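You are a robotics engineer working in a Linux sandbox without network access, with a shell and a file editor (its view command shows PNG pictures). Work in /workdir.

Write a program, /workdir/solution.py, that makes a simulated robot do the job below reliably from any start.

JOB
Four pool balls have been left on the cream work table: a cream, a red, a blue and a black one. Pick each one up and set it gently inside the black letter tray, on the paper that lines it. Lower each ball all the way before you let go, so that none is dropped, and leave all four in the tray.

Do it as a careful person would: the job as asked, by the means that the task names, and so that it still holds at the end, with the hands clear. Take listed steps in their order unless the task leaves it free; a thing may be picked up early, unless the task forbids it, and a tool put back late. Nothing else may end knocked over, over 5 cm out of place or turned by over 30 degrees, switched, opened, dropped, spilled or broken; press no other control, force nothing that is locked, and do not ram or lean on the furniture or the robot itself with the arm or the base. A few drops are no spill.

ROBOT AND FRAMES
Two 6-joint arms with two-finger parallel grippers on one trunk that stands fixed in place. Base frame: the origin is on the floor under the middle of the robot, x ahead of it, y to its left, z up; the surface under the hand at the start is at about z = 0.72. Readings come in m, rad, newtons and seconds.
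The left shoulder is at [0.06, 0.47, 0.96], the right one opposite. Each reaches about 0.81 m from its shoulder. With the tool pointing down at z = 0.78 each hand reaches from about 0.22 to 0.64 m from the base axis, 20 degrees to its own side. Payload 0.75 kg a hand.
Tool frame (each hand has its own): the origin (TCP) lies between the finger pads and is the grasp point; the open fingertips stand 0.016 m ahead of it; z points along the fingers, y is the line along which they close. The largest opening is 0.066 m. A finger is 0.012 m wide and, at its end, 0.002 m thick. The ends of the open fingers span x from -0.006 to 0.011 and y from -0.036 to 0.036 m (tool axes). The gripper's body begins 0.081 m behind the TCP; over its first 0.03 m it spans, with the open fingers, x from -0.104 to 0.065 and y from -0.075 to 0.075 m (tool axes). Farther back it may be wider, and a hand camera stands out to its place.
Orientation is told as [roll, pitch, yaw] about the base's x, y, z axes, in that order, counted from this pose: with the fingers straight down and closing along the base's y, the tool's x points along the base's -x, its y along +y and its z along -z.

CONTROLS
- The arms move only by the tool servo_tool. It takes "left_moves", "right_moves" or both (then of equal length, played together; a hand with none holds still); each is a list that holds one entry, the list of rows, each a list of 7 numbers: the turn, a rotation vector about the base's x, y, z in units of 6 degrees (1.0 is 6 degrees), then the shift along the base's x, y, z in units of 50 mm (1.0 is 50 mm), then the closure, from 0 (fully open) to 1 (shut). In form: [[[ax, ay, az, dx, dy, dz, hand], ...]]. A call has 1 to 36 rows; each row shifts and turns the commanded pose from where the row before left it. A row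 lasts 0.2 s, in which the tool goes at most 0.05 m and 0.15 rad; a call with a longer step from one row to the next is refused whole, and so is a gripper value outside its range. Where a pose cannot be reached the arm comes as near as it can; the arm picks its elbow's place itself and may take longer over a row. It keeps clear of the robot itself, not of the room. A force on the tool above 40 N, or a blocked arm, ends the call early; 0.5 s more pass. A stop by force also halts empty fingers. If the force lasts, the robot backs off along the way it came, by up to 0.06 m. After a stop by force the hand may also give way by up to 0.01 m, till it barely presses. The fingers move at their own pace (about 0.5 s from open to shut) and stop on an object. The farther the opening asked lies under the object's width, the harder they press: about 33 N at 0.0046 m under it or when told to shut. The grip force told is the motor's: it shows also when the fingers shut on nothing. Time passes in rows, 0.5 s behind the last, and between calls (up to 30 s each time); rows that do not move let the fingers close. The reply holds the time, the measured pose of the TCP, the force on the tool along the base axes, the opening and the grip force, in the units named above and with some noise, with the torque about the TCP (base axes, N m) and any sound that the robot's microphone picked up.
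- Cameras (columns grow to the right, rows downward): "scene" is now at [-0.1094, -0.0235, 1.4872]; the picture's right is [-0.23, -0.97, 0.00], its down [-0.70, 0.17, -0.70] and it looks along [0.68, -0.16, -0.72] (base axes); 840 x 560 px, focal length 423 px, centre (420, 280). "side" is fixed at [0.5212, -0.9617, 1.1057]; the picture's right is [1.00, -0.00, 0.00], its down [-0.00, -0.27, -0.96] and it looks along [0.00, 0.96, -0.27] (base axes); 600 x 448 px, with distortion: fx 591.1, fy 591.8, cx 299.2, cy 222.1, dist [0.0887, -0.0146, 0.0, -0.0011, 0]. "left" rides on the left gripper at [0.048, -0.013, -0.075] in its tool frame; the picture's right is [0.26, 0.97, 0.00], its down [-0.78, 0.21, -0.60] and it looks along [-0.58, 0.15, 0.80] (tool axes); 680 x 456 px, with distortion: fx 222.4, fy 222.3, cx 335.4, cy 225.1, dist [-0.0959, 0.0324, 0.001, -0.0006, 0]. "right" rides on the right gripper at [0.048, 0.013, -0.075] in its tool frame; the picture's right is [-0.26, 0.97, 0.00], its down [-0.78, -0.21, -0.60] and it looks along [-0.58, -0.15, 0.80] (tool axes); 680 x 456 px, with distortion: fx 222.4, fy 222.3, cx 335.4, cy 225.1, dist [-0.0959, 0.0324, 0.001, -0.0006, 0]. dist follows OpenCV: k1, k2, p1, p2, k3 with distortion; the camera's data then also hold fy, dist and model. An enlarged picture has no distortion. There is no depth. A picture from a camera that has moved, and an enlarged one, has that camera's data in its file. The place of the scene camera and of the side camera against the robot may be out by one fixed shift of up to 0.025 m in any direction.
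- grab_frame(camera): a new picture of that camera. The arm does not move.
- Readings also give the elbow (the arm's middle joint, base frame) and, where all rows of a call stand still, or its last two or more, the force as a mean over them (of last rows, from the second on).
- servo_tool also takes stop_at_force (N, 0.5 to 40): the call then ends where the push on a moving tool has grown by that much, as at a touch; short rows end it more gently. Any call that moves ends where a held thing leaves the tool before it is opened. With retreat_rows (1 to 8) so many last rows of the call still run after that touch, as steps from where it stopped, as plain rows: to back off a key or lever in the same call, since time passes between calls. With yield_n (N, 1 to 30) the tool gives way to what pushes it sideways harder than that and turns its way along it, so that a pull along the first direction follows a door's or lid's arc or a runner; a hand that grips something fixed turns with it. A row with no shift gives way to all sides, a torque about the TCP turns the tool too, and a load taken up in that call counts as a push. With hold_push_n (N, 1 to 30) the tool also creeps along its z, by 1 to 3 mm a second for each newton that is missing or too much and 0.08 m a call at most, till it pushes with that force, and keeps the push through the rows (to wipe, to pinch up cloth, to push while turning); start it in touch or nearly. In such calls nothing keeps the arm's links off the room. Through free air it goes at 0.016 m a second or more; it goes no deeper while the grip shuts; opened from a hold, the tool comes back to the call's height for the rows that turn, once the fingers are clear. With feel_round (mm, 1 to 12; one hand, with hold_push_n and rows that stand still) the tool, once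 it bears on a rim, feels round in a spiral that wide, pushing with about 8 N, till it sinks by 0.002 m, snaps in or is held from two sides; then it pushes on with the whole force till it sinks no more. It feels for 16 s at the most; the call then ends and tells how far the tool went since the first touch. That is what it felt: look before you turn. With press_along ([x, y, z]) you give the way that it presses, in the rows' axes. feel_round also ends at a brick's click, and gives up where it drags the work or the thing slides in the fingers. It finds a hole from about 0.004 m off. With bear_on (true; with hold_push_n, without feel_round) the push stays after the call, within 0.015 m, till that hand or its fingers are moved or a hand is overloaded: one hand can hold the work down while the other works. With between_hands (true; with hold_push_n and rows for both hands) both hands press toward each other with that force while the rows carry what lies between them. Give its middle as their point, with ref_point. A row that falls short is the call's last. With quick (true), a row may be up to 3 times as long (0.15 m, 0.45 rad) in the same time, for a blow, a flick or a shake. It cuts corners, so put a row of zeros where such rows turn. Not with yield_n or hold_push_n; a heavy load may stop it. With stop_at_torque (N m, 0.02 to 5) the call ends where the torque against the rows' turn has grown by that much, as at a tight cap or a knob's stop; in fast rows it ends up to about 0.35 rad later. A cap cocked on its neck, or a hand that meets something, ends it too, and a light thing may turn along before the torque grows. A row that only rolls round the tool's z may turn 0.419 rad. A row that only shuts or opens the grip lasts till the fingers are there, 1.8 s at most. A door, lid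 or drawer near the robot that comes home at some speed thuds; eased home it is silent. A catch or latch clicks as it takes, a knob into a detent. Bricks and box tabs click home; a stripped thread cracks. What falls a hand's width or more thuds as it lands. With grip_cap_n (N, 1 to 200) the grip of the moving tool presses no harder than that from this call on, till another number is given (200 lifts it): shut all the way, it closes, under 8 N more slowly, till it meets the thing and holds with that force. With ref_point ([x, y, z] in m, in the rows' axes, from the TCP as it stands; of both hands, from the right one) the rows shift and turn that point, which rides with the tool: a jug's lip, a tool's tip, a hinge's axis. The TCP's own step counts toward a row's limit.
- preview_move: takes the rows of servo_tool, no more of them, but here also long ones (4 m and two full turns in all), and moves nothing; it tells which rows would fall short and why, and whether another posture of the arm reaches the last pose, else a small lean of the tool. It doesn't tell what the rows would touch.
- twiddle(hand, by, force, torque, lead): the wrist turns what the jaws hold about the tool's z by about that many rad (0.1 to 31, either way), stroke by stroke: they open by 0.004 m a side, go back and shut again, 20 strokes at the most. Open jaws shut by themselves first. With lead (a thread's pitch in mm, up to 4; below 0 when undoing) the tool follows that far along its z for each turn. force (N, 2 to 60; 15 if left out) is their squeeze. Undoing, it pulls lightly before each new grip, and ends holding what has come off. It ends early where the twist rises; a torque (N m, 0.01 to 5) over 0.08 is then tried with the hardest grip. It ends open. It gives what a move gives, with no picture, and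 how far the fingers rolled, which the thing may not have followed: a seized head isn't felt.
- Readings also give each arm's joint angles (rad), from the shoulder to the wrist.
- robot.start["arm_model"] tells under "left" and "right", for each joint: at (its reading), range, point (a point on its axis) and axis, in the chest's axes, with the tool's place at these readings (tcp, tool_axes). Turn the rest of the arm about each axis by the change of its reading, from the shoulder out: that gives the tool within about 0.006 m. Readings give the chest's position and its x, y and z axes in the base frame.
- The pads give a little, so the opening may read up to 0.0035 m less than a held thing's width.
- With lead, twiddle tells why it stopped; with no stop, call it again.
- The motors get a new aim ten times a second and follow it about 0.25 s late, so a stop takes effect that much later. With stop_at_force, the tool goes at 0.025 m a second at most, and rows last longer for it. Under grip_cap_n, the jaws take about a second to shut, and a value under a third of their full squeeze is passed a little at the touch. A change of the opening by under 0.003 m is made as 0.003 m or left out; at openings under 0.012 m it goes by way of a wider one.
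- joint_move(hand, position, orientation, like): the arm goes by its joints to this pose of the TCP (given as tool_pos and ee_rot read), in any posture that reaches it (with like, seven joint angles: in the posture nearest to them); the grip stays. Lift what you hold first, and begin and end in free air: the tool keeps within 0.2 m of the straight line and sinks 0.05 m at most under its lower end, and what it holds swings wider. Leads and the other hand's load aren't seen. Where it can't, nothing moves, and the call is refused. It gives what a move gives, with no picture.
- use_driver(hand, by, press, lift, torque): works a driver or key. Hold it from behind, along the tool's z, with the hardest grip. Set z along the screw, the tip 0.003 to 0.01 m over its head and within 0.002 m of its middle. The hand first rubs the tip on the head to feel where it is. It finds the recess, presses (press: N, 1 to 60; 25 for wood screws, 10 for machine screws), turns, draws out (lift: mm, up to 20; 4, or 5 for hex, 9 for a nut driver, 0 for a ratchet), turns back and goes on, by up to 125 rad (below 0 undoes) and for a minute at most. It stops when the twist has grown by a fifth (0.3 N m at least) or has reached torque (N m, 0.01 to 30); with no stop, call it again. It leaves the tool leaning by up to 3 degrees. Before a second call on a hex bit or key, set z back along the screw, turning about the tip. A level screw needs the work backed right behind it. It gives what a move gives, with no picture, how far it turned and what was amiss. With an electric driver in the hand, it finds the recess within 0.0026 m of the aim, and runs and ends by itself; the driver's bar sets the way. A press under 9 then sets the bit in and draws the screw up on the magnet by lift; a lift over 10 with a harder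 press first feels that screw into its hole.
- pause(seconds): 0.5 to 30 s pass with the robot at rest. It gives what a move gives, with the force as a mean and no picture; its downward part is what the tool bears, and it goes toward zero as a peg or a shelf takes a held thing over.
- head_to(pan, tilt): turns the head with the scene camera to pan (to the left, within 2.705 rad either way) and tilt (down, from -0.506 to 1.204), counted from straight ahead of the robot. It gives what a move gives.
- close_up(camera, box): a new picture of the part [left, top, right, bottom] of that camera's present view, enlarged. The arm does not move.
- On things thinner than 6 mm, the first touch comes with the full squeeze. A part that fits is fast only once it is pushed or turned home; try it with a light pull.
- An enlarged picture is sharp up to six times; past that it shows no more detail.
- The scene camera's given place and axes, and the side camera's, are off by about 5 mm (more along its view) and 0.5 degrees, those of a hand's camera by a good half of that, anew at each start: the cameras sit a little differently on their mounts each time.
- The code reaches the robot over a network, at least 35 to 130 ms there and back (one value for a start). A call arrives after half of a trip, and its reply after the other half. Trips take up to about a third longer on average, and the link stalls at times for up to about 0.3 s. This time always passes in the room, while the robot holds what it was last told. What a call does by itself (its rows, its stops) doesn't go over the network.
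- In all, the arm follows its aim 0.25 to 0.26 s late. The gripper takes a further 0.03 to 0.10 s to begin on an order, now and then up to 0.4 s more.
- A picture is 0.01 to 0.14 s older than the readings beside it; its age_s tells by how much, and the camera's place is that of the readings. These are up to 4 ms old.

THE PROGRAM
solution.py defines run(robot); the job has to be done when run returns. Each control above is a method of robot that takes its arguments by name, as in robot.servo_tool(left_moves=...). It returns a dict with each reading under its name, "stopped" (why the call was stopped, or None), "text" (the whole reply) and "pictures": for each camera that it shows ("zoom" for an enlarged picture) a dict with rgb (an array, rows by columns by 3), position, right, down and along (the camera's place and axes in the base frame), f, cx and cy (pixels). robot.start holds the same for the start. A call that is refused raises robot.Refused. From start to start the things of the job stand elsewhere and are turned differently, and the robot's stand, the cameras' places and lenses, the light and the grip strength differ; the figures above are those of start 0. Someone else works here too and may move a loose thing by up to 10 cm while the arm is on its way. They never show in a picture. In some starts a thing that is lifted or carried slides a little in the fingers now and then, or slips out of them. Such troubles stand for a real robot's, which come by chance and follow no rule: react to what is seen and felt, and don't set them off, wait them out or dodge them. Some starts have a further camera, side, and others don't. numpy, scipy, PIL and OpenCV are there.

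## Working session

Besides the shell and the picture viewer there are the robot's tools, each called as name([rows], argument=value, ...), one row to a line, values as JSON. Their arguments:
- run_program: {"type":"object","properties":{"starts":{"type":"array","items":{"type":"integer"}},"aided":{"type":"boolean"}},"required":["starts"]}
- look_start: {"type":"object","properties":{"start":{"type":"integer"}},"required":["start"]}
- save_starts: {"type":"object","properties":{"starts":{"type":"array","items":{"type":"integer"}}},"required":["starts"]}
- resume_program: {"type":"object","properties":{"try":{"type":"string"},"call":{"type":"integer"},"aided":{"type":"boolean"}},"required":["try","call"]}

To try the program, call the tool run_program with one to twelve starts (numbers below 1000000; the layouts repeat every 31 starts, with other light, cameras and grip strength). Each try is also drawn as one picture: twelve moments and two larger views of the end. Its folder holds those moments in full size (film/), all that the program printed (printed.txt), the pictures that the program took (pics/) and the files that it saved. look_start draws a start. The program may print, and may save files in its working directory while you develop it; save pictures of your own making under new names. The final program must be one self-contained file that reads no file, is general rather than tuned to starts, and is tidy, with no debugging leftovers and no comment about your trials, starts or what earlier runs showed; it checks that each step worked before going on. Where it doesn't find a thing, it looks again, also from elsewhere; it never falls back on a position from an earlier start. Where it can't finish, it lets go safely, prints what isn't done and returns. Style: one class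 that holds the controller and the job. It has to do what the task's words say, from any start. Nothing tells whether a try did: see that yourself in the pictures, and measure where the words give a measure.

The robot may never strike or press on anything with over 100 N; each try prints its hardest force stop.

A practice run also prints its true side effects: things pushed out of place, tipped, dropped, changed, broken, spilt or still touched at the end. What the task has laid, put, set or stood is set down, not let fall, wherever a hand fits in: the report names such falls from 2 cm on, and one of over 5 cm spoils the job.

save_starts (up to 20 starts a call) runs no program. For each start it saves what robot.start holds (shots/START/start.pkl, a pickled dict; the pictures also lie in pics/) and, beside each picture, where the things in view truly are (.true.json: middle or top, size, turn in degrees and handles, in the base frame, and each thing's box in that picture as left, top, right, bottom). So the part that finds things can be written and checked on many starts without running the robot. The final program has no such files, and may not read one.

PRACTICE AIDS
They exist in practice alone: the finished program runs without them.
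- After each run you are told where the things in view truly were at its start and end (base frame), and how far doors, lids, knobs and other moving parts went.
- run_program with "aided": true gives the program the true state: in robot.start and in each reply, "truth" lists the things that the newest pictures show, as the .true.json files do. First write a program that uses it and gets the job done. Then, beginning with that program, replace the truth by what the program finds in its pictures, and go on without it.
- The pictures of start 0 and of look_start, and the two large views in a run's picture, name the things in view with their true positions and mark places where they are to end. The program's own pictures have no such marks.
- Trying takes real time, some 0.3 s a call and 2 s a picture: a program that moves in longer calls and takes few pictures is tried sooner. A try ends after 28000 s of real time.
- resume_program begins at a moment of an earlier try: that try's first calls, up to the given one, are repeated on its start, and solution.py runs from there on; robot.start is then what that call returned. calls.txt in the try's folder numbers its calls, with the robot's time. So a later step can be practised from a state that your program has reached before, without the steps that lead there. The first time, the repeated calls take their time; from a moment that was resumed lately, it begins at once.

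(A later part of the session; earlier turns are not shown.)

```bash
        u /= np.linalg.norm(u, axis=-1, keepdims=True)
        v = np.cross(ray / reach, u)
        turn = np.linspace(0, 2 * np.pi, count, endpoint=False, dtype=np.float32)[:, None]
        spokes = np.cos(turn) * u[..., None, :] + np.sin(turn) * v[..., None, :]
        spokes *= (RADIUS / np.sqrt(np.maximum(1 - (RADIUS / reach) ** 2, 0.1)))[..., None]
        return (np.float32(centres)[..., None, None, :]
                + spokes[..., None, :] * np.float32(sizes)[:, None])

    def ball_scores(self, pic, colour, centres):
        """How well a ball of this colour at each of the centres explains the picture, 0 to 1."""
        pixels = self.project(pic, self.rings(pic, centres, [0.35, 0.8, 1.2], 24))
        like, seen = self.sample(pic["like"][colour], pixels), self.sample(pic["open"], pixels)
        core = np.minimum(like[..., :2], 1) * seen[..., :2]
        filled = core.sum((-1, -2)) / (seen[..., :2].sum((-1, -2)) + 1e-3)
        rim = seen[..., 1] * seen[..., 2]
        step = (np.clip(like[..., 1] - like[..., 2], 0, 1) * rim).sum(-1)
        return filled * step / np.maximum(rim.sum(-1), 12)

    def edge_rays(self, pic, colour, centre, span, count):
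        """Rays to where the ball's colour ends, sought on spokes near a guessed silhouette."""
        points = self.rings(pic, centre, np.linspace(1 - span, 1 + span, 41), count)
        pixels = self.project(pic, points)
        step_px = np.linalg.norm(pixels[:, 1] - pixels[:, 0], axis=1).mean() + 1e-3
        profile = cv2.GaussianBlur(self.sample(pic["edge"][colour], pixels), (0, 1),
                                   float(np.clip(0.7 / step_px, 0.6, 8)))
        seen = cv2.erode(self.sample(pic["open"], pixels), np.ones((1, 7), np.uint8)) > 0.99
        fall = -np.gradient(profile, axis=1) * seen / step_px
        spokes, at = np.arange(count), fall[:, 1:-1].argmax(1) + 1
        before, peak, after = (fall[spokes, at + k] for k in (-1, 0, 1))
        good = (peak > 0.01) & (np.minimum(before, after) > 0) & (peak >= np.maximum(before, after))
        part = 0.5 * (before - after) / np.minimum(before - 2 * peak + after, -1e-6)
        edge = points[spokes, at] + part[:, None] * (points[:, 1] - points[:, 0])
        rays = (edge - pic["position"])[good]
        return rays / np.linalg.norm(rays, axis=1, keepdims=True)

    def fit_ball(self, pic, colour, centre):
        """Fits a cone to the silhouette; gives the ball's centre and the share of it that fits."""
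        count, rng = 72, np.random.default_rng(0)

        def misses(cones, rays):
            norm = np.linalg.norm(cones, axis=-1, keepdims=True)
            return np.abs(np.arccos(np.clip(cones @ rays.T / norm, -1, 1))
                          - np.arccos(np.minimum(1 / norm, 1)))

        for span in (0.35, 0.15):
            rays = self.edge_rays(pic, colour, centre, span, count)
            if len(rays) < count / 4:
                return centre, 0.0
            slack = max(0.7 / pic["f"], 0.015 * RADIUS / np.linalg.norm(centre - pic["position"]))
            triples = np.argsort(rng.random((150, len(rays))), axis=1)[:, :3]
            cones = np.linalg.pinv(rays[triples]).sum(-1)
            cone = cones[np.minimum(misses(cones, rays), slack).sum(1).argmin()]
            for _ in range(3):
                fits = misses(cone, rays) < 1.5 * slack
                if fits.sum() < count / 6:
                    return centre, 0.0
                cone = np.linalg.lstsq(rays[fits], np.ones(fits.sum()), rcond=None)[0]
            norm = np.linalg.norm(cone)
            angle = np.arccos(min(1 / norm, 1)) + GLOSS_PX / pic["f"]
            centre = pic["position"] + cone / norm * RADIUS / np.sin(angle)
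        return centre, fits.sum() / count

    def find_ball(self, pic, colour, centres, least_share):
        """The centre of the ball of this colour near one of the given centres, or None."""
        like = cv2.blur(np.minimum(pic["like"][colour], 1) * pic["open"], (15, 15))
        centres = centres[self.sample(like, self.project(pic, centres)) > 0.15]
        if not len(centres):
            return None
        scores = self.ball_scores(pic, colour, centres)
        best, best_merit = None, 0.0
        for _ in range(8):
            guess = centres[scores.argmax()]
            if scores.max() < max(0.2, best_merit):
                break
            scores = np.where(np.linalg.norm(centres - guess, axis=1) < RADIUS / 2, 0, scores)
            centre, share = self.fit_ball(pic, colour, guess)
            found, guessed = np.linalg.norm([centre, guess] - pic["position"], axis=1)
            if share >= least_share and 0.82 < found / guessed < 1.2:
                score = self.ball_scores(pic, colour, centre[None])[0]
                if score > 0.35 and score * share > best_merit:
                    best, best_merit = centre, score * share
        return best

    def sight(self, hand, colour, expected, spread):
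        """Where the hand's camera shows the ball, within spread of where it is expected."""
        before_fingers = np.linalg.norm(expected - self.pose(hand)[0]) < 0.05
        pic = self.hand_picture(hand, hide_fingers=colour == "black" or not before_fingers)
        return self.find_ball(pic, colour, self.grid(expected, [spread, spread, 0], 0.004), 0.35)

    # ------------------------------------------------------------------ finding the tray

    def tray_scores(self, pic, trays, inset):
        """How well trays (x, y, yaw) explain a picture: a light sheet within black walls."""
        count = 5 if inset > 0.008 else 14
        mouth = TRAY_HALF - 0.003
        borders = ((PAPER_HALF - inset, PAPER_Z), (PAPER_HALF + inset, PAPER_Z),
                   (mouth - inset, RIM_Z), (mouth + inset, RIM_Z),
                   (PAPER_HALF / 2, PAPER_Z), (TRAY_HALF, RIM_Z - 0.008))
        points = self.from_tray(trays, np.vstack([self.border(*b, count) for b in borders]))
        points = points.reshape(len(trays), len(borders), -1, 3)
        pixels = self.project(pic, points)
        value, seen = self.sample(pic["value"], pixels), self.sample(pic["open"], pixels)

        def within(border, half, z):
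            local = self.into_tray(trays[:, None], self.to_level(pic, points[:, border], z))
            return self.ramp((half - np.abs(local)).min(-1), 0.0, 0.006)

        def mean(values, weights):
            return (values * weights).sum(-1) / (weights.sum(-1) + 0.1 * count)

        inner, outer = np.hstack([value[:, 0], value[:, 2]]), np.hstack([value[:, 1], value[:, 3]])
        edges = mean(np.clip((inner - outer) / (0.6 * inner + 0.05), -0.3, 1),
                     np.hstack([seen[:, 0] * seen[:, 1] * within(1, mouth, RIM_Z),
                                seen[:, 2] * seen[:, 3] * within(3, PAPER_HALF, PAPER_Z)]))
        paper = mean(self.sample(pic["paper"], pixels[:, 4]), seen[:, 4])
        walls = mean(self.ramp(value[:, 5, 2 * count:], 0.7, 0.4), seen[:, 5, 2 * count:])
        return (2 * edges + paper + walls) / 4

    def find_tray(self, pic):
        """The tray's (x, y, yaw), or None."""
        trays = self.grid([0.52, 0.0, 0.0], [0.26, 0.33, np.pi / 2], [0.015, 0.015, np.pi / 20])
        scores = np.hstack([self.tray_scores(pic, some, 0.011) for some in np.array_split(trays, 8)])
        found = []
        for _ in range(3):
            tray = trays[scores.argmax()]
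            scores = np.where(np.abs(trays - tray) @ [1, 1, 0.1] < 0.05, -1, scores)
            for step, inset in ((0.005, 0.007), (0.002, 0.004), (0.001, 0.002)):
                near = self.grid(tray, [3 * step, 3 * step, 18 * step], [step, step, 6 * step])
                tray = near[self.tray_scores(pic, near, inset).argmax()]
            found.append((self.tray_scores(pic, tray[None], 0.006)[0], tuple(tray)))
        score, tray = max(found)
        return np.array(tray) if score > 0.65 else None

    def head_lift(self, pic, tray):
        """How much higher the camera is than told, from the size at which it shows the paper."""
        sight = np.append(tray[:2], PAPER_Z) - pic["position"]
        lifts = np.arange(-0.04, 0.0401, 0.004)
        near = self.grid(tray, [0.004, 0.004, 0.012], [0.001, 0.001, 0.006])
        views = [dict(pic, position=pic["position"] + lift * sight / sight[2]) for lift in lifts]
        scores = np.array([self.tray_scores(view, near, 0.0015).max() for view in views])
        return np.average(lifts, weights=np.maximum(scores - scores.max() + 0.02, 0))

    # ------------------------------------------------------------------ keeping track

    def note_ball(self, pic, colour, least_share=0.5):
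        """Seeks a ball all over the table and notes its place; tells whether it was seen."""
        centres = self.grid([0.6, 0, TABLE_Z + RADIUS], [0.42, 0.85, 0], 0.005)
        ball = self.find_ball(pic, colour, centres, least_share)
        if ball is None:
            return False
        inside = self.in_tray(self.to_level(pic, ball, PAPER_Z + RADIUS))
        self.balls[colour] = self.to_level(pic, ball, RADIUS + (PAPER_Z if inside else TABLE_Z))
        return True

    def survey(self, held=None):
        """Updates the tray and the balls from the head camera; gives the names of those seen."""
        pic = self.head_picture()
        tray = self.find_tray(pic)
        if tray is not None and self.tray is None:
            self.head_shift[2] = self.head_lift(pic, tray)
            pic["position"] = pic["position"] + self.head_shift
            tray = self.find_tray(pic)
        if tray is not None:
            self.tray = tray
        if self.tray is None:
            return set()
        seen = {colour for colour in COLOURS if colour != held and self.note_ball(pic, colour)}
        return seen if tray is None else seen | {"tray"}

    def look_round(self):
        """Finds everything anew, the arms out of the way; what is missed is sought elsewhere."""
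        for hand in SIDES:
            self.park(hand)
        self.balls, seen = {}, set()
        for pan, tilt in ((0, 0), (0.4, 0.05), (-0.4, 0.05), (0, -0.15)):
            self.turn_head(pan, HEAD_TILT + tilt)
            seen |= self.survey()
            if len(seen) > len(COLOURS):
                break
        self.turn_head(0, HEAD_TILT)
        if "tray" not in seen:
            raise RuntimeError("the tray is not to be seen")
        for hand, side in SIDES.items():
            for x, y, heading in ((0.28, 0.25, -0.5), (0.5, 0.2, -0.3), (0.42, 0.02, -0.9),
                                  (0.5, 0.55, 0.2)):
                missing = [colour for colour in COLOURS if colour not in self.balls]
                if missing:
                    self.travel(hand, np.array([x, side * y, 0.97]), (side * heading, 0.25))
                    pic = self.hand_picture(hand)
                    for colour in missing:
                        self.note_ball(pic, colour)
            self.park(hand)

    def realign(self, offset):
        """Shifts all that the head camera finds so that it agrees with what a hand has found."""
        offset = offset * [1, 1, 0]
        self.head_shift += offset
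        self.tray = self.tray + offset
        self.balls = {colour: ball + offset for colour, ball in self.balls.items()}

    def others(self, colour):
        return [ball for name, ball in self.balls.items() if name != colour]

    def finished(self, colour):
        return colour in self.lowered and colour in self.balls and self.on_paper(self.balls[colour])

    # ------------------------------------------------------------------ planning

    def reach_margin(self, hand, places, axes):
        """The angle by which the shoulder and the elbow stay short of their ends."""
        arm = self.arms[hand]
        wrist = places - arm["tool"] * axes[..., 2] - arm["shoulder"]
        length = np.linalg.norm(wrist, axis=-1)
        cosine = (arm["upper"] ** 2 + length ** 2 - arm["fore"] ** 2) / (2 * arm["upper"] * length)
        bend = np.arccos(np.clip(cosine, -1, 1))
        margin = np.minimum(np.arcsin(wrist[..., 2] / length) + bend - arm["lowest"], bend - 0.12)
        return np.where(np.hypot(wrist[..., 0], wrist[..., 1]) > 0.16, margin, -1)

    def clearance(self, points, balls):
        """The least distance of each set of points from the tray's walls, the stand and balls."""
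        over = np.abs(self.into_tray(np.float32(self.tray), points)) - np.float32(TRAY_HALF)
        beside = np.linalg.norm(np.maximum(over, 0), axis=-1) - np.minimum(over.max(-1), 0)
        gaps = np.hypot(beside, np.maximum(points[..., 2] - RIM_Z, 0))
        gaps = np.minimum(gaps, np.maximum(points[..., 0] - STAND_X, points[..., 2] - STAND_Z))
        for ball in balls:
            gaps = np.minimum(gaps, np.linalg.norm(points - np.float32(ball), axis=-1) - RADIUS)
        return gaps.min(-1)

    @staticmethod
    def tightness(room):
        return 10 * (np.maximum(ROOM - room, 0) / ROOM) ** 2

    def best_aims(self, hand, places, balls):
        """For each place the cheapest aim (heading, lean) and its cost, by reach and by room."""
        radial = places - self.arms[hand]["shoulder"]
        swings = np.radians(np.arange(-100, 101, 10))
        leans = np.radians(np.arange(0, 51, 2.5))
        headings = np.arctan2(radial[:, 1], radial[:, 0])[:, None] + swings
        margins = self.reach_margin(hand, places[:, None, None],
                                    self.tool_axes(headings[..., None], leans))
        costs = (2 * leans ** 2 + 20 * np.maximum(0.06 - margins, 0)
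                 + UNREACHABLE * (margins < 0) * (1 - margins))
        leans, costs = leans[costs.argmin(-1)], costs.min(-1) + 0.5 * np.abs(swings)
        axes = np.float32(self.tool_axes(headings, leans))
        points = np.float32(places)[:, None, None] + self.skins[hand] @ np.swapaxes(axes, -1, -2)
        costs += self.tightness(np.min([self.clearance(points - back * axes[..., None, :, 2], balls)
                                        for back in (0.0, 0.025)], axis=0))
        best = np.arange(len(places)), costs.argmin(-1)
        return np.stack([headings[best], leans[best]], -1), costs[best]

    def plan_grasp(self, colour):
        """The (cost, hand, aim) of the best way to take a ball."""
        ball, plans = self.balls[colour], []
        for hand, arm in self.arms.items():
            aims, costs = self.best_aims(hand, ball[None], self.others(colour))
            plans.append((costs[0] + np.linalg.norm(ball - arm["shoulder"]), hand, aims[0]))
        return min(plans, key=lambda plan: plan[0])

    def plan_spot(self, hand, colour):
        """A spot on the paper and an aim for the held ball that leave room for those to come."""
        local = self.grid([0, 0, PAPER_Z + RADIUS], [0.105, 0.075, 0], 0.015)
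        spots = self.from_tray(self.tray, local).astype(float)
        placed = [ball for ball in self.others(colour) if self.in_tray(ball)]
        hands = [hand] + [self.plan_grasp(name)[1] for name, ball in self.balls.items()
                          if name != colour and not self.in_tray(ball)]

        def crowding(points):
            gaps = cdist(spots, np.reshape(points, (-1, 3)))
            return (np.maximum(0.115 - gaps, 0) / 0.04) ** 2 + UNREACHABLE * (gaps < 0.072)

        brink = 30 * np.maximum(0.05 - (PAPER_HALF - np.abs(local[:, :2])), 0).sum(1)
        aims, far, alone, blocked = {}, {}, {}, {}
        for name in set(hands):
            aims[name], costs = self.best_aims(name, spots, self.others(colour))
            far[name] = np.linalg.norm(spots - self.arms[name]["shoulder"], axis=1)
            alone[name] = costs + brink + 5 * far[name] + crowding(placed).sum(1)
            axes = self.tool_axes(*aims[name].T)
            skins = spots[:, None] + self.skins[name] @ np.swapaxes(axes, 1, 2)
            blocked[name] = self.tightness(np.array([cdist(s, spots).min(0) for s in skins]) - RADIUS)
        together = {}
        for a in aims:
            for b in aims:
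                # A hand fills its farther spot first, so only that ball can be in its way.
                share = far[a][:, None] <= far[a] if a == b else 0.5
                together[a, b] = blocked[a] * share + (blocked[b] * share).T + crowding(spots)

        def options(k, chosen, among):
            return alone[hands[k]] + sum(together[hands[k], hands[j]][:, chosen[j]]
                                         for j in among if j != k)

        plans, order = [], range(len(hands))
        for chosen in np.random.default_rng(0).integers(len(spots), size=(200, len(hands))).tolist():
            for k in list(order) * 4:
                chosen[k] = options(k, chosen, order).argmin()
            plans.append((sum(options(k, chosen, range(k))[chosen[k]] for k in order), chosen))
        own = [i for name, i in zip(hands, min(plans)[1])
               if name == hand and alone[hand][i] < UNREACHABLE]
        if not own:
            raise RuntimeError(f"the {hand} hand reaches no free spot in the tray")
        best = max(own, key=lambda i: far[hand][i])
        return spots[best], aims[hand][best]

    # ------------------------------------------------------------------ moving

    def pose(self, hand):
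        return (np.array(self.now[f"{hand}_tool_pos"]),
                Rotation.from_euler("xyz", self.now[f"{hand}_ee_rot"]).as_matrix() @ DOWN)

    def holding(self, hand):
        return self.closure[hand] > 0.5 and self.now[f"{hand}_grip_width"] > 1.5 * RADIUS

    def turn_head(self, pan, tilt):
        if np.abs(np.subtract(self.now["head pan, tilt"], (pan, tilt))).max() > 0.02:
            self.now = self.robot.head_to(pan=pan, tilt=tilt)

    def servo(self, hand, steps):
        """Plays steps of (turn, shift) in rad and m, keeping track of the commanded pose."""
        held = self.holding(hand) and np.any(steps)
        for first in range(0, len(steps), 36):
            some = steps[first:first + 36]
            rows = [[*map(float, step / ROW_UNITS), self.closure[hand]] for step in some]
            self.now = self.robot.servo_tool(**{f"{hand}_moves": [rows]})
            position, axes = self.command[hand]
            for turn in Rotation.from_rotvec(some[:, :3]).as_matrix():
                axes = turn @ axes
            self.command[hand] = (position + some[:, 3:].sum(0), axes)
            if self.now["stopped"]:
                self.command[hand] = self.pose(hand)
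                raise RuntimeError(f"the {hand} arm was stopped: {self.now['stopped']}")
            if held and not self.holding(hand):
                raise RuntimeError(f"the ball has left the {hand} hand")

    def travel(self, hand, target, aim=None, speed=0.2):
        """Goes along an eased straight line, turning to the aim (heading, lean) if one is given."""
        measured = self.pose(hand)[0]
        start, axes = self.command[hand]
        start = measured + np.clip(start - measured, -MOST_LAG, MOST_LAG)
        self.command[hand] = (start, axes)
        radial = np.arctan2(*(start - self.arms[hand]["shoulder"])[1::-1])
        swing = (np.arctan2(-axes[0, 1], axes[1, 1]) - radial + np.pi) % (2 * np.pi) - np.pi
        first = np.array([radial + swing, np.arctan2(-axes[2, 0], -axes[2, 2])])
        turn = np.zeros(2) if aim is None else aim - first
        skew = Rotation.from_matrix(self.tool_axes(*first) @ axes.T).as_rotvec()
        count = int(np.ceil(1.5 * max(np.linalg.norm(target - start) / (speed * ROW_S),
                                      (np.linalg.norm(turn) + np.linalg.norm(skew)) / 0.12, 0.1)))
        done = np.linspace(0, 1, count + 1)[:, None]
        done = done * done * (3 - 2 * done)
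        path = (Rotation.from_rotvec((done - 1) * skew)
                * Rotation.from_matrix(self.tool_axes(*(first + done * turn).T)))
        self.servo(hand, np.hstack([(path[1:] * path[:-1].inv()).as_rotvec(),
                                    np.diff(done, axis=0) * (target - start)]))
        if np.linalg.norm(self.pose(hand)[0] - target) > 0.045:
            self.command[hand] = self.pose(hand)
            raise RuntimeError(f"the {hand} arm fell short of its aim")

    def nudge(self, hand, target, axes):
        """Adds to the command what the measured pose lacks, which takes up the joints' lag."""
        position, present = self.pose(hand)
        error = np.append(Rotation.from_matrix(axes @ present.T).as_rotvec(), target - position)
        count = int(max(np.linalg.norm(error[:3]) / 0.05, np.linalg.norm(error[3:]) / 0.008)) + 1
        self.servo(hand, np.tile(error / count, (count, 1)))

    def creep(self, hand, shift):
        """Follows a straight line in short steps, so that sticking joints cannot bend it."""
        start, axes = self.pose(hand)
        length = np.linalg.norm(shift)
        for _ in range(int(length / 0.004) + 15):
            done = (self.pose(hand)[0] - start) @ shift / length
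            if done > length - 0.002:
                return
            self.nudge(hand, start + shift * min((max(done, 0) + 0.004) / length, 1), axes)
        raise RuntimeError(f"the {hand} arm does not get on")

    def set_grip(self, hand, closure):
        self.closure[hand] = closure
        self.servo(hand, np.zeros((3, 6)))

    def rise(self, hand, height):
        """Goes straight up, carefully as long as the fingers are down among the balls."""
        low = PAPER_Z + RADIUS + 0.022 - self.pose(hand)[0][2]
        if low > 0.004:
            self.creep(hand, UP * low)
        position = self.pose(hand)[0]
        if position[2] < height - 0.02:
            self.travel(hand, np.append(position[:2], height), speed=0.08)

    def park(self, hand):
        target = PARK * [1, SIDES[hand], 1]
        if np.linalg.norm(self.pose(hand)[0] - target) > 0.045:
            self.rise(hand, TRAVEL_Z)
            self.travel(hand, target, np.zeros(2))

    # ------------------------------------------------------------------ the job

    def hover(self, colour):
        """Brings a hand over the ball; gives the hand and where its camera shows the ball."""
        _, hand, aim = self.plan_grasp(colour)
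        for _ in range(4):
            planned, along = self.balls[colour], self.tool_axes(*aim)[:, 2]
            self.travel(hand, planned + along * (TRAVEL_Z - planned[2]) / along[2], aim)
            seen = colour in self.survey()
            ball = self.sight(hand, colour, self.balls[colour], 0.14)
            if ball is None:
                raise RuntimeError(f"the {hand} camera does not show the {colour} ball")
            offset = (ball - self.balls[colour]) * [1, 1, 0]
            if not self.aligned and seen and np.linalg.norm(offset) < 0.06:
                self.realign(offset)
            elif not seen or np.linalg.norm(offset) > 0.03:
                seen, self.balls[colour] = False, self.balls[colour] + offset
            aims, costs = self.best_aims(hand, self.balls[colour][None], self.others(colour))
            points = self.balls[colour] + self.skins[hand] @ self.tool_axes(*aim).T
            fits = (self.reach_margin(hand, self.balls[colour], self.tool_axes(*aim)) > 0.02
                    and self.clearance(points, self.others(colour)) > 0.6 * ROOM)
            if (np.linalg.norm(self.balls[colour] - planned) < 0.025
                    and (fits or np.allclose(aim, aims[0], atol=0.09))):
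                return hand, ball, seen
            aim = aims[0]
        raise RuntimeError(f"the {colour} ball does not stay put")

    def close_in(self, hand, colour, ball):
        """Steps along the fingers until the ball lies between the pads; gives the ball's place."""
        axes = self.pose(hand)[1]
        for standoff, slack, tries in ((0.07, [0.01, 0.01, 0.015], 2), (0.04, [0.003, 0.0015, 0.005], 6),
                                       (0.02, [0.003, 0.002, 0.005], 3), (0.0, [0.002, 0.002, 0.003], 5)):
            for left in range(tries, -1, -1):
                error = (ball - self.pose(hand)[0]) @ self.pose(hand)[1] - GRASP - UP * standoff
                if np.all(np.abs(error) < np.multiply(slack, 1 if left else 2)):
                    break
                if not left:
                    raise RuntimeError(f"the {hand} hand does not settle over the {colour} ball")
                self.nudge(hand, ball - axes @ (GRASP + UP * standoff), axes)
                before, ball = ball, self.sight(hand, colour, ball, 0.024)
                if ball is None or np.linalg.norm(ball - before) > 0.02:
                    raise RuntimeError(f"the {colour} ball is no longer where it was")
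        return ball

    def held_offset(self, hand, colour):
        """Where the ball sits in the hand, in the tool frame."""
        position, axes = self.pose(hand)
        ball = self.sight(hand, colour, position + axes @ GRASP, 0.012)
        return GRASP if ball is None else (ball - position) @ axes

    def pick(self, colour):
        """Takes the ball and lifts it; gives the hand and the height at which it read the floor."""
        hand, first, seen = self.hover(colour)
        ball = self.close_in(hand, colour, first)
        if seen and np.linalg.norm((ball - first)[:2]) < 0.025:
            self.realign(ball - self.balls[colour])
            self.aligned = True
        self.set_grip(hand, 1.0)
        if not self.holding(hand) or abs(self.held_offset(hand, colour)[0]) > 0.007:
            self.let_go(hand)
            raise RuntimeError(f"the {colour} ball is not squarely in the fingers")
        self.lowered.discard(colour)
        self.rise(hand, CARRY_Z + 0.005)
        return hand, ball[2] - self.balls[colour][2]

    def touch_down(self, hand, colour, spot):
        """Lowers the held ball onto a spot until the arm stalls and feels it bear."""
        offset = self.held_offset(hand, colour)
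        axes = self.command[hand][1]
        rest = spot - axes @ offset
        self.travel(hand, rest + UP * 0.04, speed=0.06)
        self.nudge(hand, rest + UP * 0.024, axes)
        heights, forces = [], []
        for _ in range(40):
            heights.append(self.pose(hand)[0][2] - rest[2])
            forces.append(self.now[f"{hand}_ft_force"][2])
            if len(heights) > 4 and heights[-3] - heights[-1] < 0.0012:
                moving = [f for f, drop in zip(forces[1:], -np.diff(heights)) if drop > 0.001]
                if moving and np.mean(forces[-2:]) > np.median(moving[-5:]) + 2.5:
                    if heights[-1] > 0.014:
                        raise RuntimeError("the hand met something above the spot")
                    return
            if heights[-1] < -0.025:
                break
            self.servo(hand, np.array([[0, 0, 0, 0, 0, -0.002]]))
        raise RuntimeError("the ball found no support")

    def let_go(self, hand):
        """Opens in two stages, so that the pads do not flick the ball."""
        self.set_grip(hand, 0.08)
        self.set_grip(hand, 0.0)

    def place(self, hand, colour, sag):
        """Carries the ball over a free spot, makes sure that the spot is still good, sets it down."""
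        self.survey(held=colour)
        for _ in range(4):
            spot, aim = self.plan_spot(hand, colour)
            local = self.into_tray(self.tray, spot)
            self.travel(hand, np.append(spot[:2], CARRY_Z + 0.005), aim, speed=0.1)
            self.survey(held=colour)
            if self.spot_holds(spot, local, colour):
                self.touch_down(hand, colour, spot + UP * sag)
                self.let_go(hand)
                self.lowered.add(colour)
                return
        raise RuntimeError("the tray does not stay put")

    def spot_holds(self, spot, local, colour):
        drift = np.abs(self.into_tray(self.tray, spot)) - np.abs(local)
        return (np.abs(drift).max() < 0.012
                and all(np.linalg.norm(ball - spot) > 0.068 for ball in self.others(colour)))

    def recover(self, colour):
        for hand in SIDES:
            if self.holding(hand):
                self.rise(hand, CARRY_Z)
                self.travel(hand, np.append(self.balls[colour][:2], CARRY_Z), speed=0.1)
                self.touch_down(hand, colour, self.balls[colour])
            if self.closure[hand]:
                self.let_go(hand)

    def work(self):
        for _ in range(20):
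            self.look_round()
            todo = [colour for colour in self.balls
                    if not self.finished(colour) and self.failures[colour] < 5]
            if not todo:
                break
            colour = min(todo, key=lambda name: self.plan_grasp(name)[0] + 3 * self.failures[name])
            try:
                hand, sag = self.pick(colour)
                self.place(hand, colour, sag)
            except (RuntimeError, self.robot.Refused) as trouble:
                print(f"Trying again: {trouble}.")
                self.failures[colour] += 1
                self.recover(colour)
        left = [colour for colour in COLOURS if not self.finished(colour)]
        print(f"Not done: {', '.join(left)}." if left else "All four balls lie on the paper.")


def run(robot):
    BallsIntoTray(robot).work()
E
cat > dev/wrap.py <<'E'


import pickle
def fmt(x):
    if isinstance(x,(np.ndarray,tuple,list)): return '['+' '.join(fmt(y) for y in x)+']'
    if isinstance(x,(float,np.floating)): return '%.1f'%x if abs(x)>=2 else '%.2f'%x
    return str(x)
class Dev(BallsIntoTray):
    LOG=[]; phase=''
    def note(self,*a): print('%.0f'%self.now['time_s'],*map(fmt,a))
    def keep(self,pic,**k):
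        p={a:b for a,b in pic.items() if a not in('like','edge','value','paper','open','rgb')}
        p['rgb']=cv2.imencode('.png',pic['rgb'])[1]; p['mask']=cv2.imencode('.png',(pic['open']*255).astype(np.uint8))[1]
        self.LOG.append(dict(pic=p,t=self.now['time_s'],**k))
    def hand_picture(self,hand,hide_fingers=True):
        self.last=super().hand_picture(hand,hide_fingers); return self.last
    def head_picture(self):
        self.last=super().head_picture(); return self.last
    def fit_ball(self,pic,colour,centre):
        c,s=super().fit_ball(pic,colour,centre); self.fits.append((c,s)); return c,s
    def find_ball(self,pic,colour,centres,least):
        self.fits=[]; b=super().find_ball(pic,colour,centres,least)
        self.q=None if b is None else (float(self.ball_scores(pic,colour,b[None])[0]),[s for c,s in self.fits if c is b][0])
        self.qs[colour]=self.q
        return b
    qs={}
    def sight(self,hand,colour,expected,spread):
        b=super().sight(hand,colour,expected,spread); p,R=self.pose(hand)
        self.keep(self.last,kind='sight',hand=hand,colour=colour,expected=expected,spread=spread,ball=b,pose=(p,R),width=self.now[hand+'_grip_width'])
        if b is None: self.note('  sight',colour,'NONE')
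        else: self.note('  sight',colour,(b-p)@R*1000,'at',b*1000,self.q,'lag',(self.command[hand][0]-p)*1000)
        return b
    def survey(self,held=None):
        s=super().survey(held)
        self.keep(self.last,kind='survey',held=held,seen=s,tray=self.tray,balls=dict(self.balls))
        if self.tray is not None: self.note('survey',self.tray*[1000,1000,57.3],float(self.tray_scores(self.last,self.tray[None],0.006)[0]),'' if 'tray' in s else 'NOTRAY',*[(c,self.balls[c][:2]*1000,*self.qs[c]) if c in s else c+'?' for c in COLOURS if c!=held])
        return s
    def realign(self,o): self.note('  realign',o*1000); super().realign(o)
    def pick(self,c):
        co,h,a=self.plan_grasp(c); self.note('PICK',c,h,np.degrees(a),co)
        return super().pick(c)
    def plan_spot(self,hand,colour):
        s,a=super().plan_spot(hand,colour)
        self.note('SPOT',colour,s*1000,np.degrees(a),'room',1000*self.clearance(s+self.skins[hand]@self.tool_axes(*a).T,self.others(colour))); return s,a
    def servo(self,hand,steps):
        try: super().servo(hand,steps)
        finally:
            self.trace.append((self.pose(hand)[0]*1000,self.now[hand+'_ft_force'][2],self.now[hand+'_grip_width']*1000))
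            extra=[l for l in self.now['text'].split('\n') if not l.startswith(('time_s','left_','right_','chest','head','left joints','right joints'))]
            if extra: self.note('  TEXT',extra)
    trace=[]
    def touch_down(self,hand,colour,spot):
        self.trace=[]
        try: return super().touch_down(hand,colour,spot)
        finally: self.note('  down',' '.join('%.1f/%.1f'%(p[2]-spot[2]*1000,f) for p,f,w in self.trace),'xy',self.trace[-1][0][:2] if self.trace else '')
    def creep(self,hand,shift):
        self.trace=[]; p0,R=self.pose(hand)
        try: super().creep(hand,shift)
        finally: self.note('  creep',' '.join('%.0f,%.0f,%.0f'%((p-p0*1000)@R[:,0],(p-p0*1000)@R[:,1],p[2]-p0[2]*1000) for p,f,w in self.trace))
    def set_grip(self,hand,c):
        super().set_grip(hand,c)
        if c>0.5: self.note('  grip',self.now[hand+'_grip_width']*1000,self.now[hand+'_gripper_force'])
def run(robot):
    job=Dev(robot)
    try: job.work()
    finally: pickle.dump(job.LOG,open('log.pkl','wb'))
    L=open
E
cat > dev/mk.sh <<'E'
#!/bin/bash
cd /workdir
if [ "$1" = final ]; then cp dev/main.py solution.py; else
python3 - <<'P'
m=open('/workdir/dev/main.py').read(); w=open('/workdir/dev/wrap.py').read()
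w=w.replace("def note(self,*a): print('%.0f'%self.now['time_s'],*map(fmt,a))","def note(self,*a): print('%.0f'%self.now['time_s'],*map(fmt,a),file=OUT,flush=True)")
open('/workdir/solution.py','w').write(m+"\nOUT=open('notes.txt','w')\n"+w)
P
fi
python3 -m py_compile solution.py
E
chmod +x dev/mk.sh; dev/mk.sh
```

```text
/dev/vda        252G  1.8G   80G   3% /
319M	runs
[]
```

run_program(starts=[1,3])

```text
start 1: the program ran to its end; ended at 296 s after 278 calls; force stops 0; side effects: none; picture: runs/005_start1/film.png
truly, at the start (base frame, m): cue ball middle [0.381, 0.377, 0.749], turned 97.0 degrees; letter tray middle [0.488, 0.004, 0.752], turned -77.0 degrees; pool ball middle [0.54, 0.235, 0.749], turned -123.0 degrees; pool ball middle [0.384, -0.208, 0.749], turned -84.0 degrees; pool ball middle [0.473, -0.236, 0.749], turned -17.0 degrees; loose sheet middle [0.488, 0.004, 0.724], its own corners [[0.328, 0.078, 0.724], [0.376, -0.132, 0.724], [0.648, -0.07, 0.724], [0.6, 0.14, 0.724]], 100% lying open
truly, at the end (base frame, m): cue ball middle [0.529, 0.072, 0.753], turned 41.0 degrees; letter tray middle [0.488, 0.004, 0.752], turned -77.0 degrees; pool ball middle [0.398, 0.044, 0.753], turned -159.0 degrees; pool ball middle [0.411, -0.059, 0.753], turned -113.0 degrees; pool ball middle [0.51, -0.02, 0.753], turned 8.0 degrees
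truly, parts that move: binder back cover turns from 97 (shut) to 0 (open) degrees: 0 at the start, 0 to 0 on the way, 0 at the end; binder ring half turns from 0 (shut) to 20 (open) degrees: -0 at the start, -0 to -0 on the way, -0 at the end; binder ring half turns from 0 (shut) to 20 (open) degrees: -0 at the start, -0 to -0 on the way, -0 at the end; binder ring half turns from 0 (shut) to 20 (open) degrees: -0 at the start, -0 to -0 on the way, -0 at the end; binder front cover turns from 97 (shut) to 0 (open) degrees: 0 at the start, 0 to 0 on the way, 0 at the end; ring lever turns from 0 (shut) to 40 (open) degrees: -0 at the start, -0 to -0 on the way, -0 at the end
All four balls lie on the paper.

start 3: the program crashed; ended at 182 s after 181 calls; force stops 2, the hardest at 40 N; side effects: ball is still touched; picture: runs/005_start3/film.png
truly, at the start (base frame, m): cue ball middle [0.527, 0.213, 0.749], turned 88.0 degrees; letter tray middle [0.595, -0.066, 0.752], turned 75.0 degrees; pool ball middle [0.707, 0.185, 0.749], turned 145.0 degrees; pool ball middle [0.594, -0.294, 0.749], turned 162.0 degrees; pool ball middle [0.712, -0.342, 0.749], turned -168.0 degrees; loose sheet middle [0.595, -0.066, 0.724], its own corners [[0.702, -0.207, 0.724], [0.758, 0.002, 0.724], [0.488, 0.075, 0.724], [0.432, -0.134, 0.724]], 100% lying open
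truly, at the end (base frame, m): cue ball middle [0.557, -0.053, 0.753], turned 52.0 degrees; letter tray middle [0.595, -0.066, 0.752], turned 75.0 degrees; pool ball middle [0.707, 0.185, 0.749], turned 145.0 degrees; pool ball middle [0.595, -0.128, 0.753], turned -145.0 degrees; pool ball middle [0.716, -0.337, 0.789], turned -168.0 degrees; ring lever middle [0.853, -0.208, 0.731], turned to -0.0 degrees (shut 0.0, open 40.0); binder front cover middle [1.013, -0.336, 0.721], turned to 0.0 degrees (shut 97.0, open 0.0); record card middle [0.85, -0.6, 0.721], turned -90.0 degrees; loose sheet middle [0.595, -0.066, 0.724], its own corners [[0.702, -0.207, 0.724], [0.758, 0.002, 0.724], [0.488, 0.074, 0.724], [0.432, -0.134, 0.724]], 100% lying open; binder ring half middle [1.001, -0.204, 0.743], turned to -0.0 degrees (shut 0.0, open 20.0); ring binder middle [1.0, -0.194, 0.724], turned -85.0 degrees; binder ring half middle [0.998, -0.183, 0.743], turned to -0.0 degrees (shut 0.0, open 20.0); pencil middle [0.95, -0.6, 0.724], turned -90.0 degrees; spare parts page middle [0.989, -0.093, 0.725], its own corners [[1.138, -0.178, 0.73], [1.116, 0.036, 0.724], [0.838, 0.008, 0.724], [0.86, -0.207, 0.73]], 100% lying open; user manual page middle [0.989, -0.092, 0.727], its own corners [[1.138, -0.178, 0.732], [1.116, 0.037, 0.726], [0.838, 0.009, 0.726], [0.86, -0.206, 0.732]], 100% lying open; setting up page middle [0.989, -0.093, 0.726], its own corners [[1.138, -0.178, 0.731], [1.117, 0.036, 0.725], [0.839, 0.009, 0.725], [0.86, -0.206, 0.731]], 100% lying open
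truly, parts that move: ring lever turns from 0 (shut) to 40 (open) degrees: -0 at the start, -0 to -0 on the way, -0 at the end; binder back cover turns from 97 (shut) to 0 (open) degrees: 0 at the start, 0 to 0 on the way, 0 at the end; binder ring half turns from 0 (shut) to 20 (open) degrees: -0 at the start, -0 to -0 on the way, -0 at the end; binder ring half turns from 0 (shut) to 20 (open) degrees: -0 at the start, -0 to -0 on the way, -0 at the end; binder front cover turns from 97 (shut) to 0 (open) degrees: 0 at the start, 0 to 0 on the way, 0 at the end; binder ring half turns from 0 (shut) to 20 (open) degrees: -0 at the start, -0 to -0 on the way, -0 at the end
f.creep(hand, UP * low)
    ~~~~~~~~~~^^^^^^^^^^^^^^^^
  File "solution.py", line 834, in creep
    try: super().creep(hand,shift)
         ~~~~~~~~~~~~~^^^^^^^^^^^^
  File "solution.py", line 611, in creep
    self.nudge(hand, start + shift * min((max(done, 0) + 0.004) / length, 1), axes)
    ~~~~~~~~~~^^^^^^^^^^^^^^^^^^^^^^^^^^^^^^^^^^^^^^^^^^^^^^^^^^^^^^^^^^^^^^^^^^^^^
  File "solution.py", line 601, in nudge
    self.servo(hand, np.tile(error / count, (count, 1)))
    ~~~~~~~~~~^^^^^^^^^^^^^^^^^^^^^^^^^^^^^^^^^^^^^^^^^^
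  File "solution.py", line 822, in servo
    try: super().servo(hand,steps)
         ~~~~~~~~~~~~~^^^^^^^^^^^^
  File "solution.py", line 569, in servo
    raise RuntimeError(f"the {hand} arm was stopped: {self.now['stopped']}")
RuntimeError: the right arm was stopped: stopped in row 1 (right hand): the force on the tool passed its limit at 40 N (the readings are from after the stop); the commanded pose is now the measured one

During handling of the above exception, another exception occurred:

Traceback (most recent call last):
  File "solution.py", line 841, in run
    try: job.work()
         ~~~~~~~~^^
  File "solution.py", line 768, in work
    self.recover(colour)
    ~~~~~~~~~~~~^^^^^^^^
  File "solution.py", line 748, in recover
    self.rise(hand, CARRY_Z)
    ~~~~~~~~~^^^^^^^^^^^^^^^
  File "solution.py", line 625, in rise
    self.travel(hand, np.append(position[:2], height), speed=0.08)
    ~~~~~~~~~~~^^^^^^^^^^^^^^^^^^^^^^^^^^^^^^^^^^^^^^^^^^^^^^^^^^^
  File "solution.py", line 590, in travel
    self.servo(hand, np.hstack([(path[1:] * path[:-1].inv()).as_rotvec(),
    ~~~~~~~~~~^^^^^^^^^^^^^^^^^^^^^^^^^^^^^^^^^^^^^^^^^^^^^^^^^^^^^^^^^^^
  File "solution.py", line 822, in servo
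    try: super().servo(hand,steps)
         ~~~~~~~~~~~~~^^^^^^^^^^^^
  File "solution.py", line 569, in servo
    raise RuntimeError(f"the {hand} arm was stopped: {self.now['stopped']}")
RuntimeError: the right arm was stopped: stopped in row 3 (right hand): the force on the tool passed its limit at 40 N (the readings are from after the stop); the commanded pose is now the measured one
```

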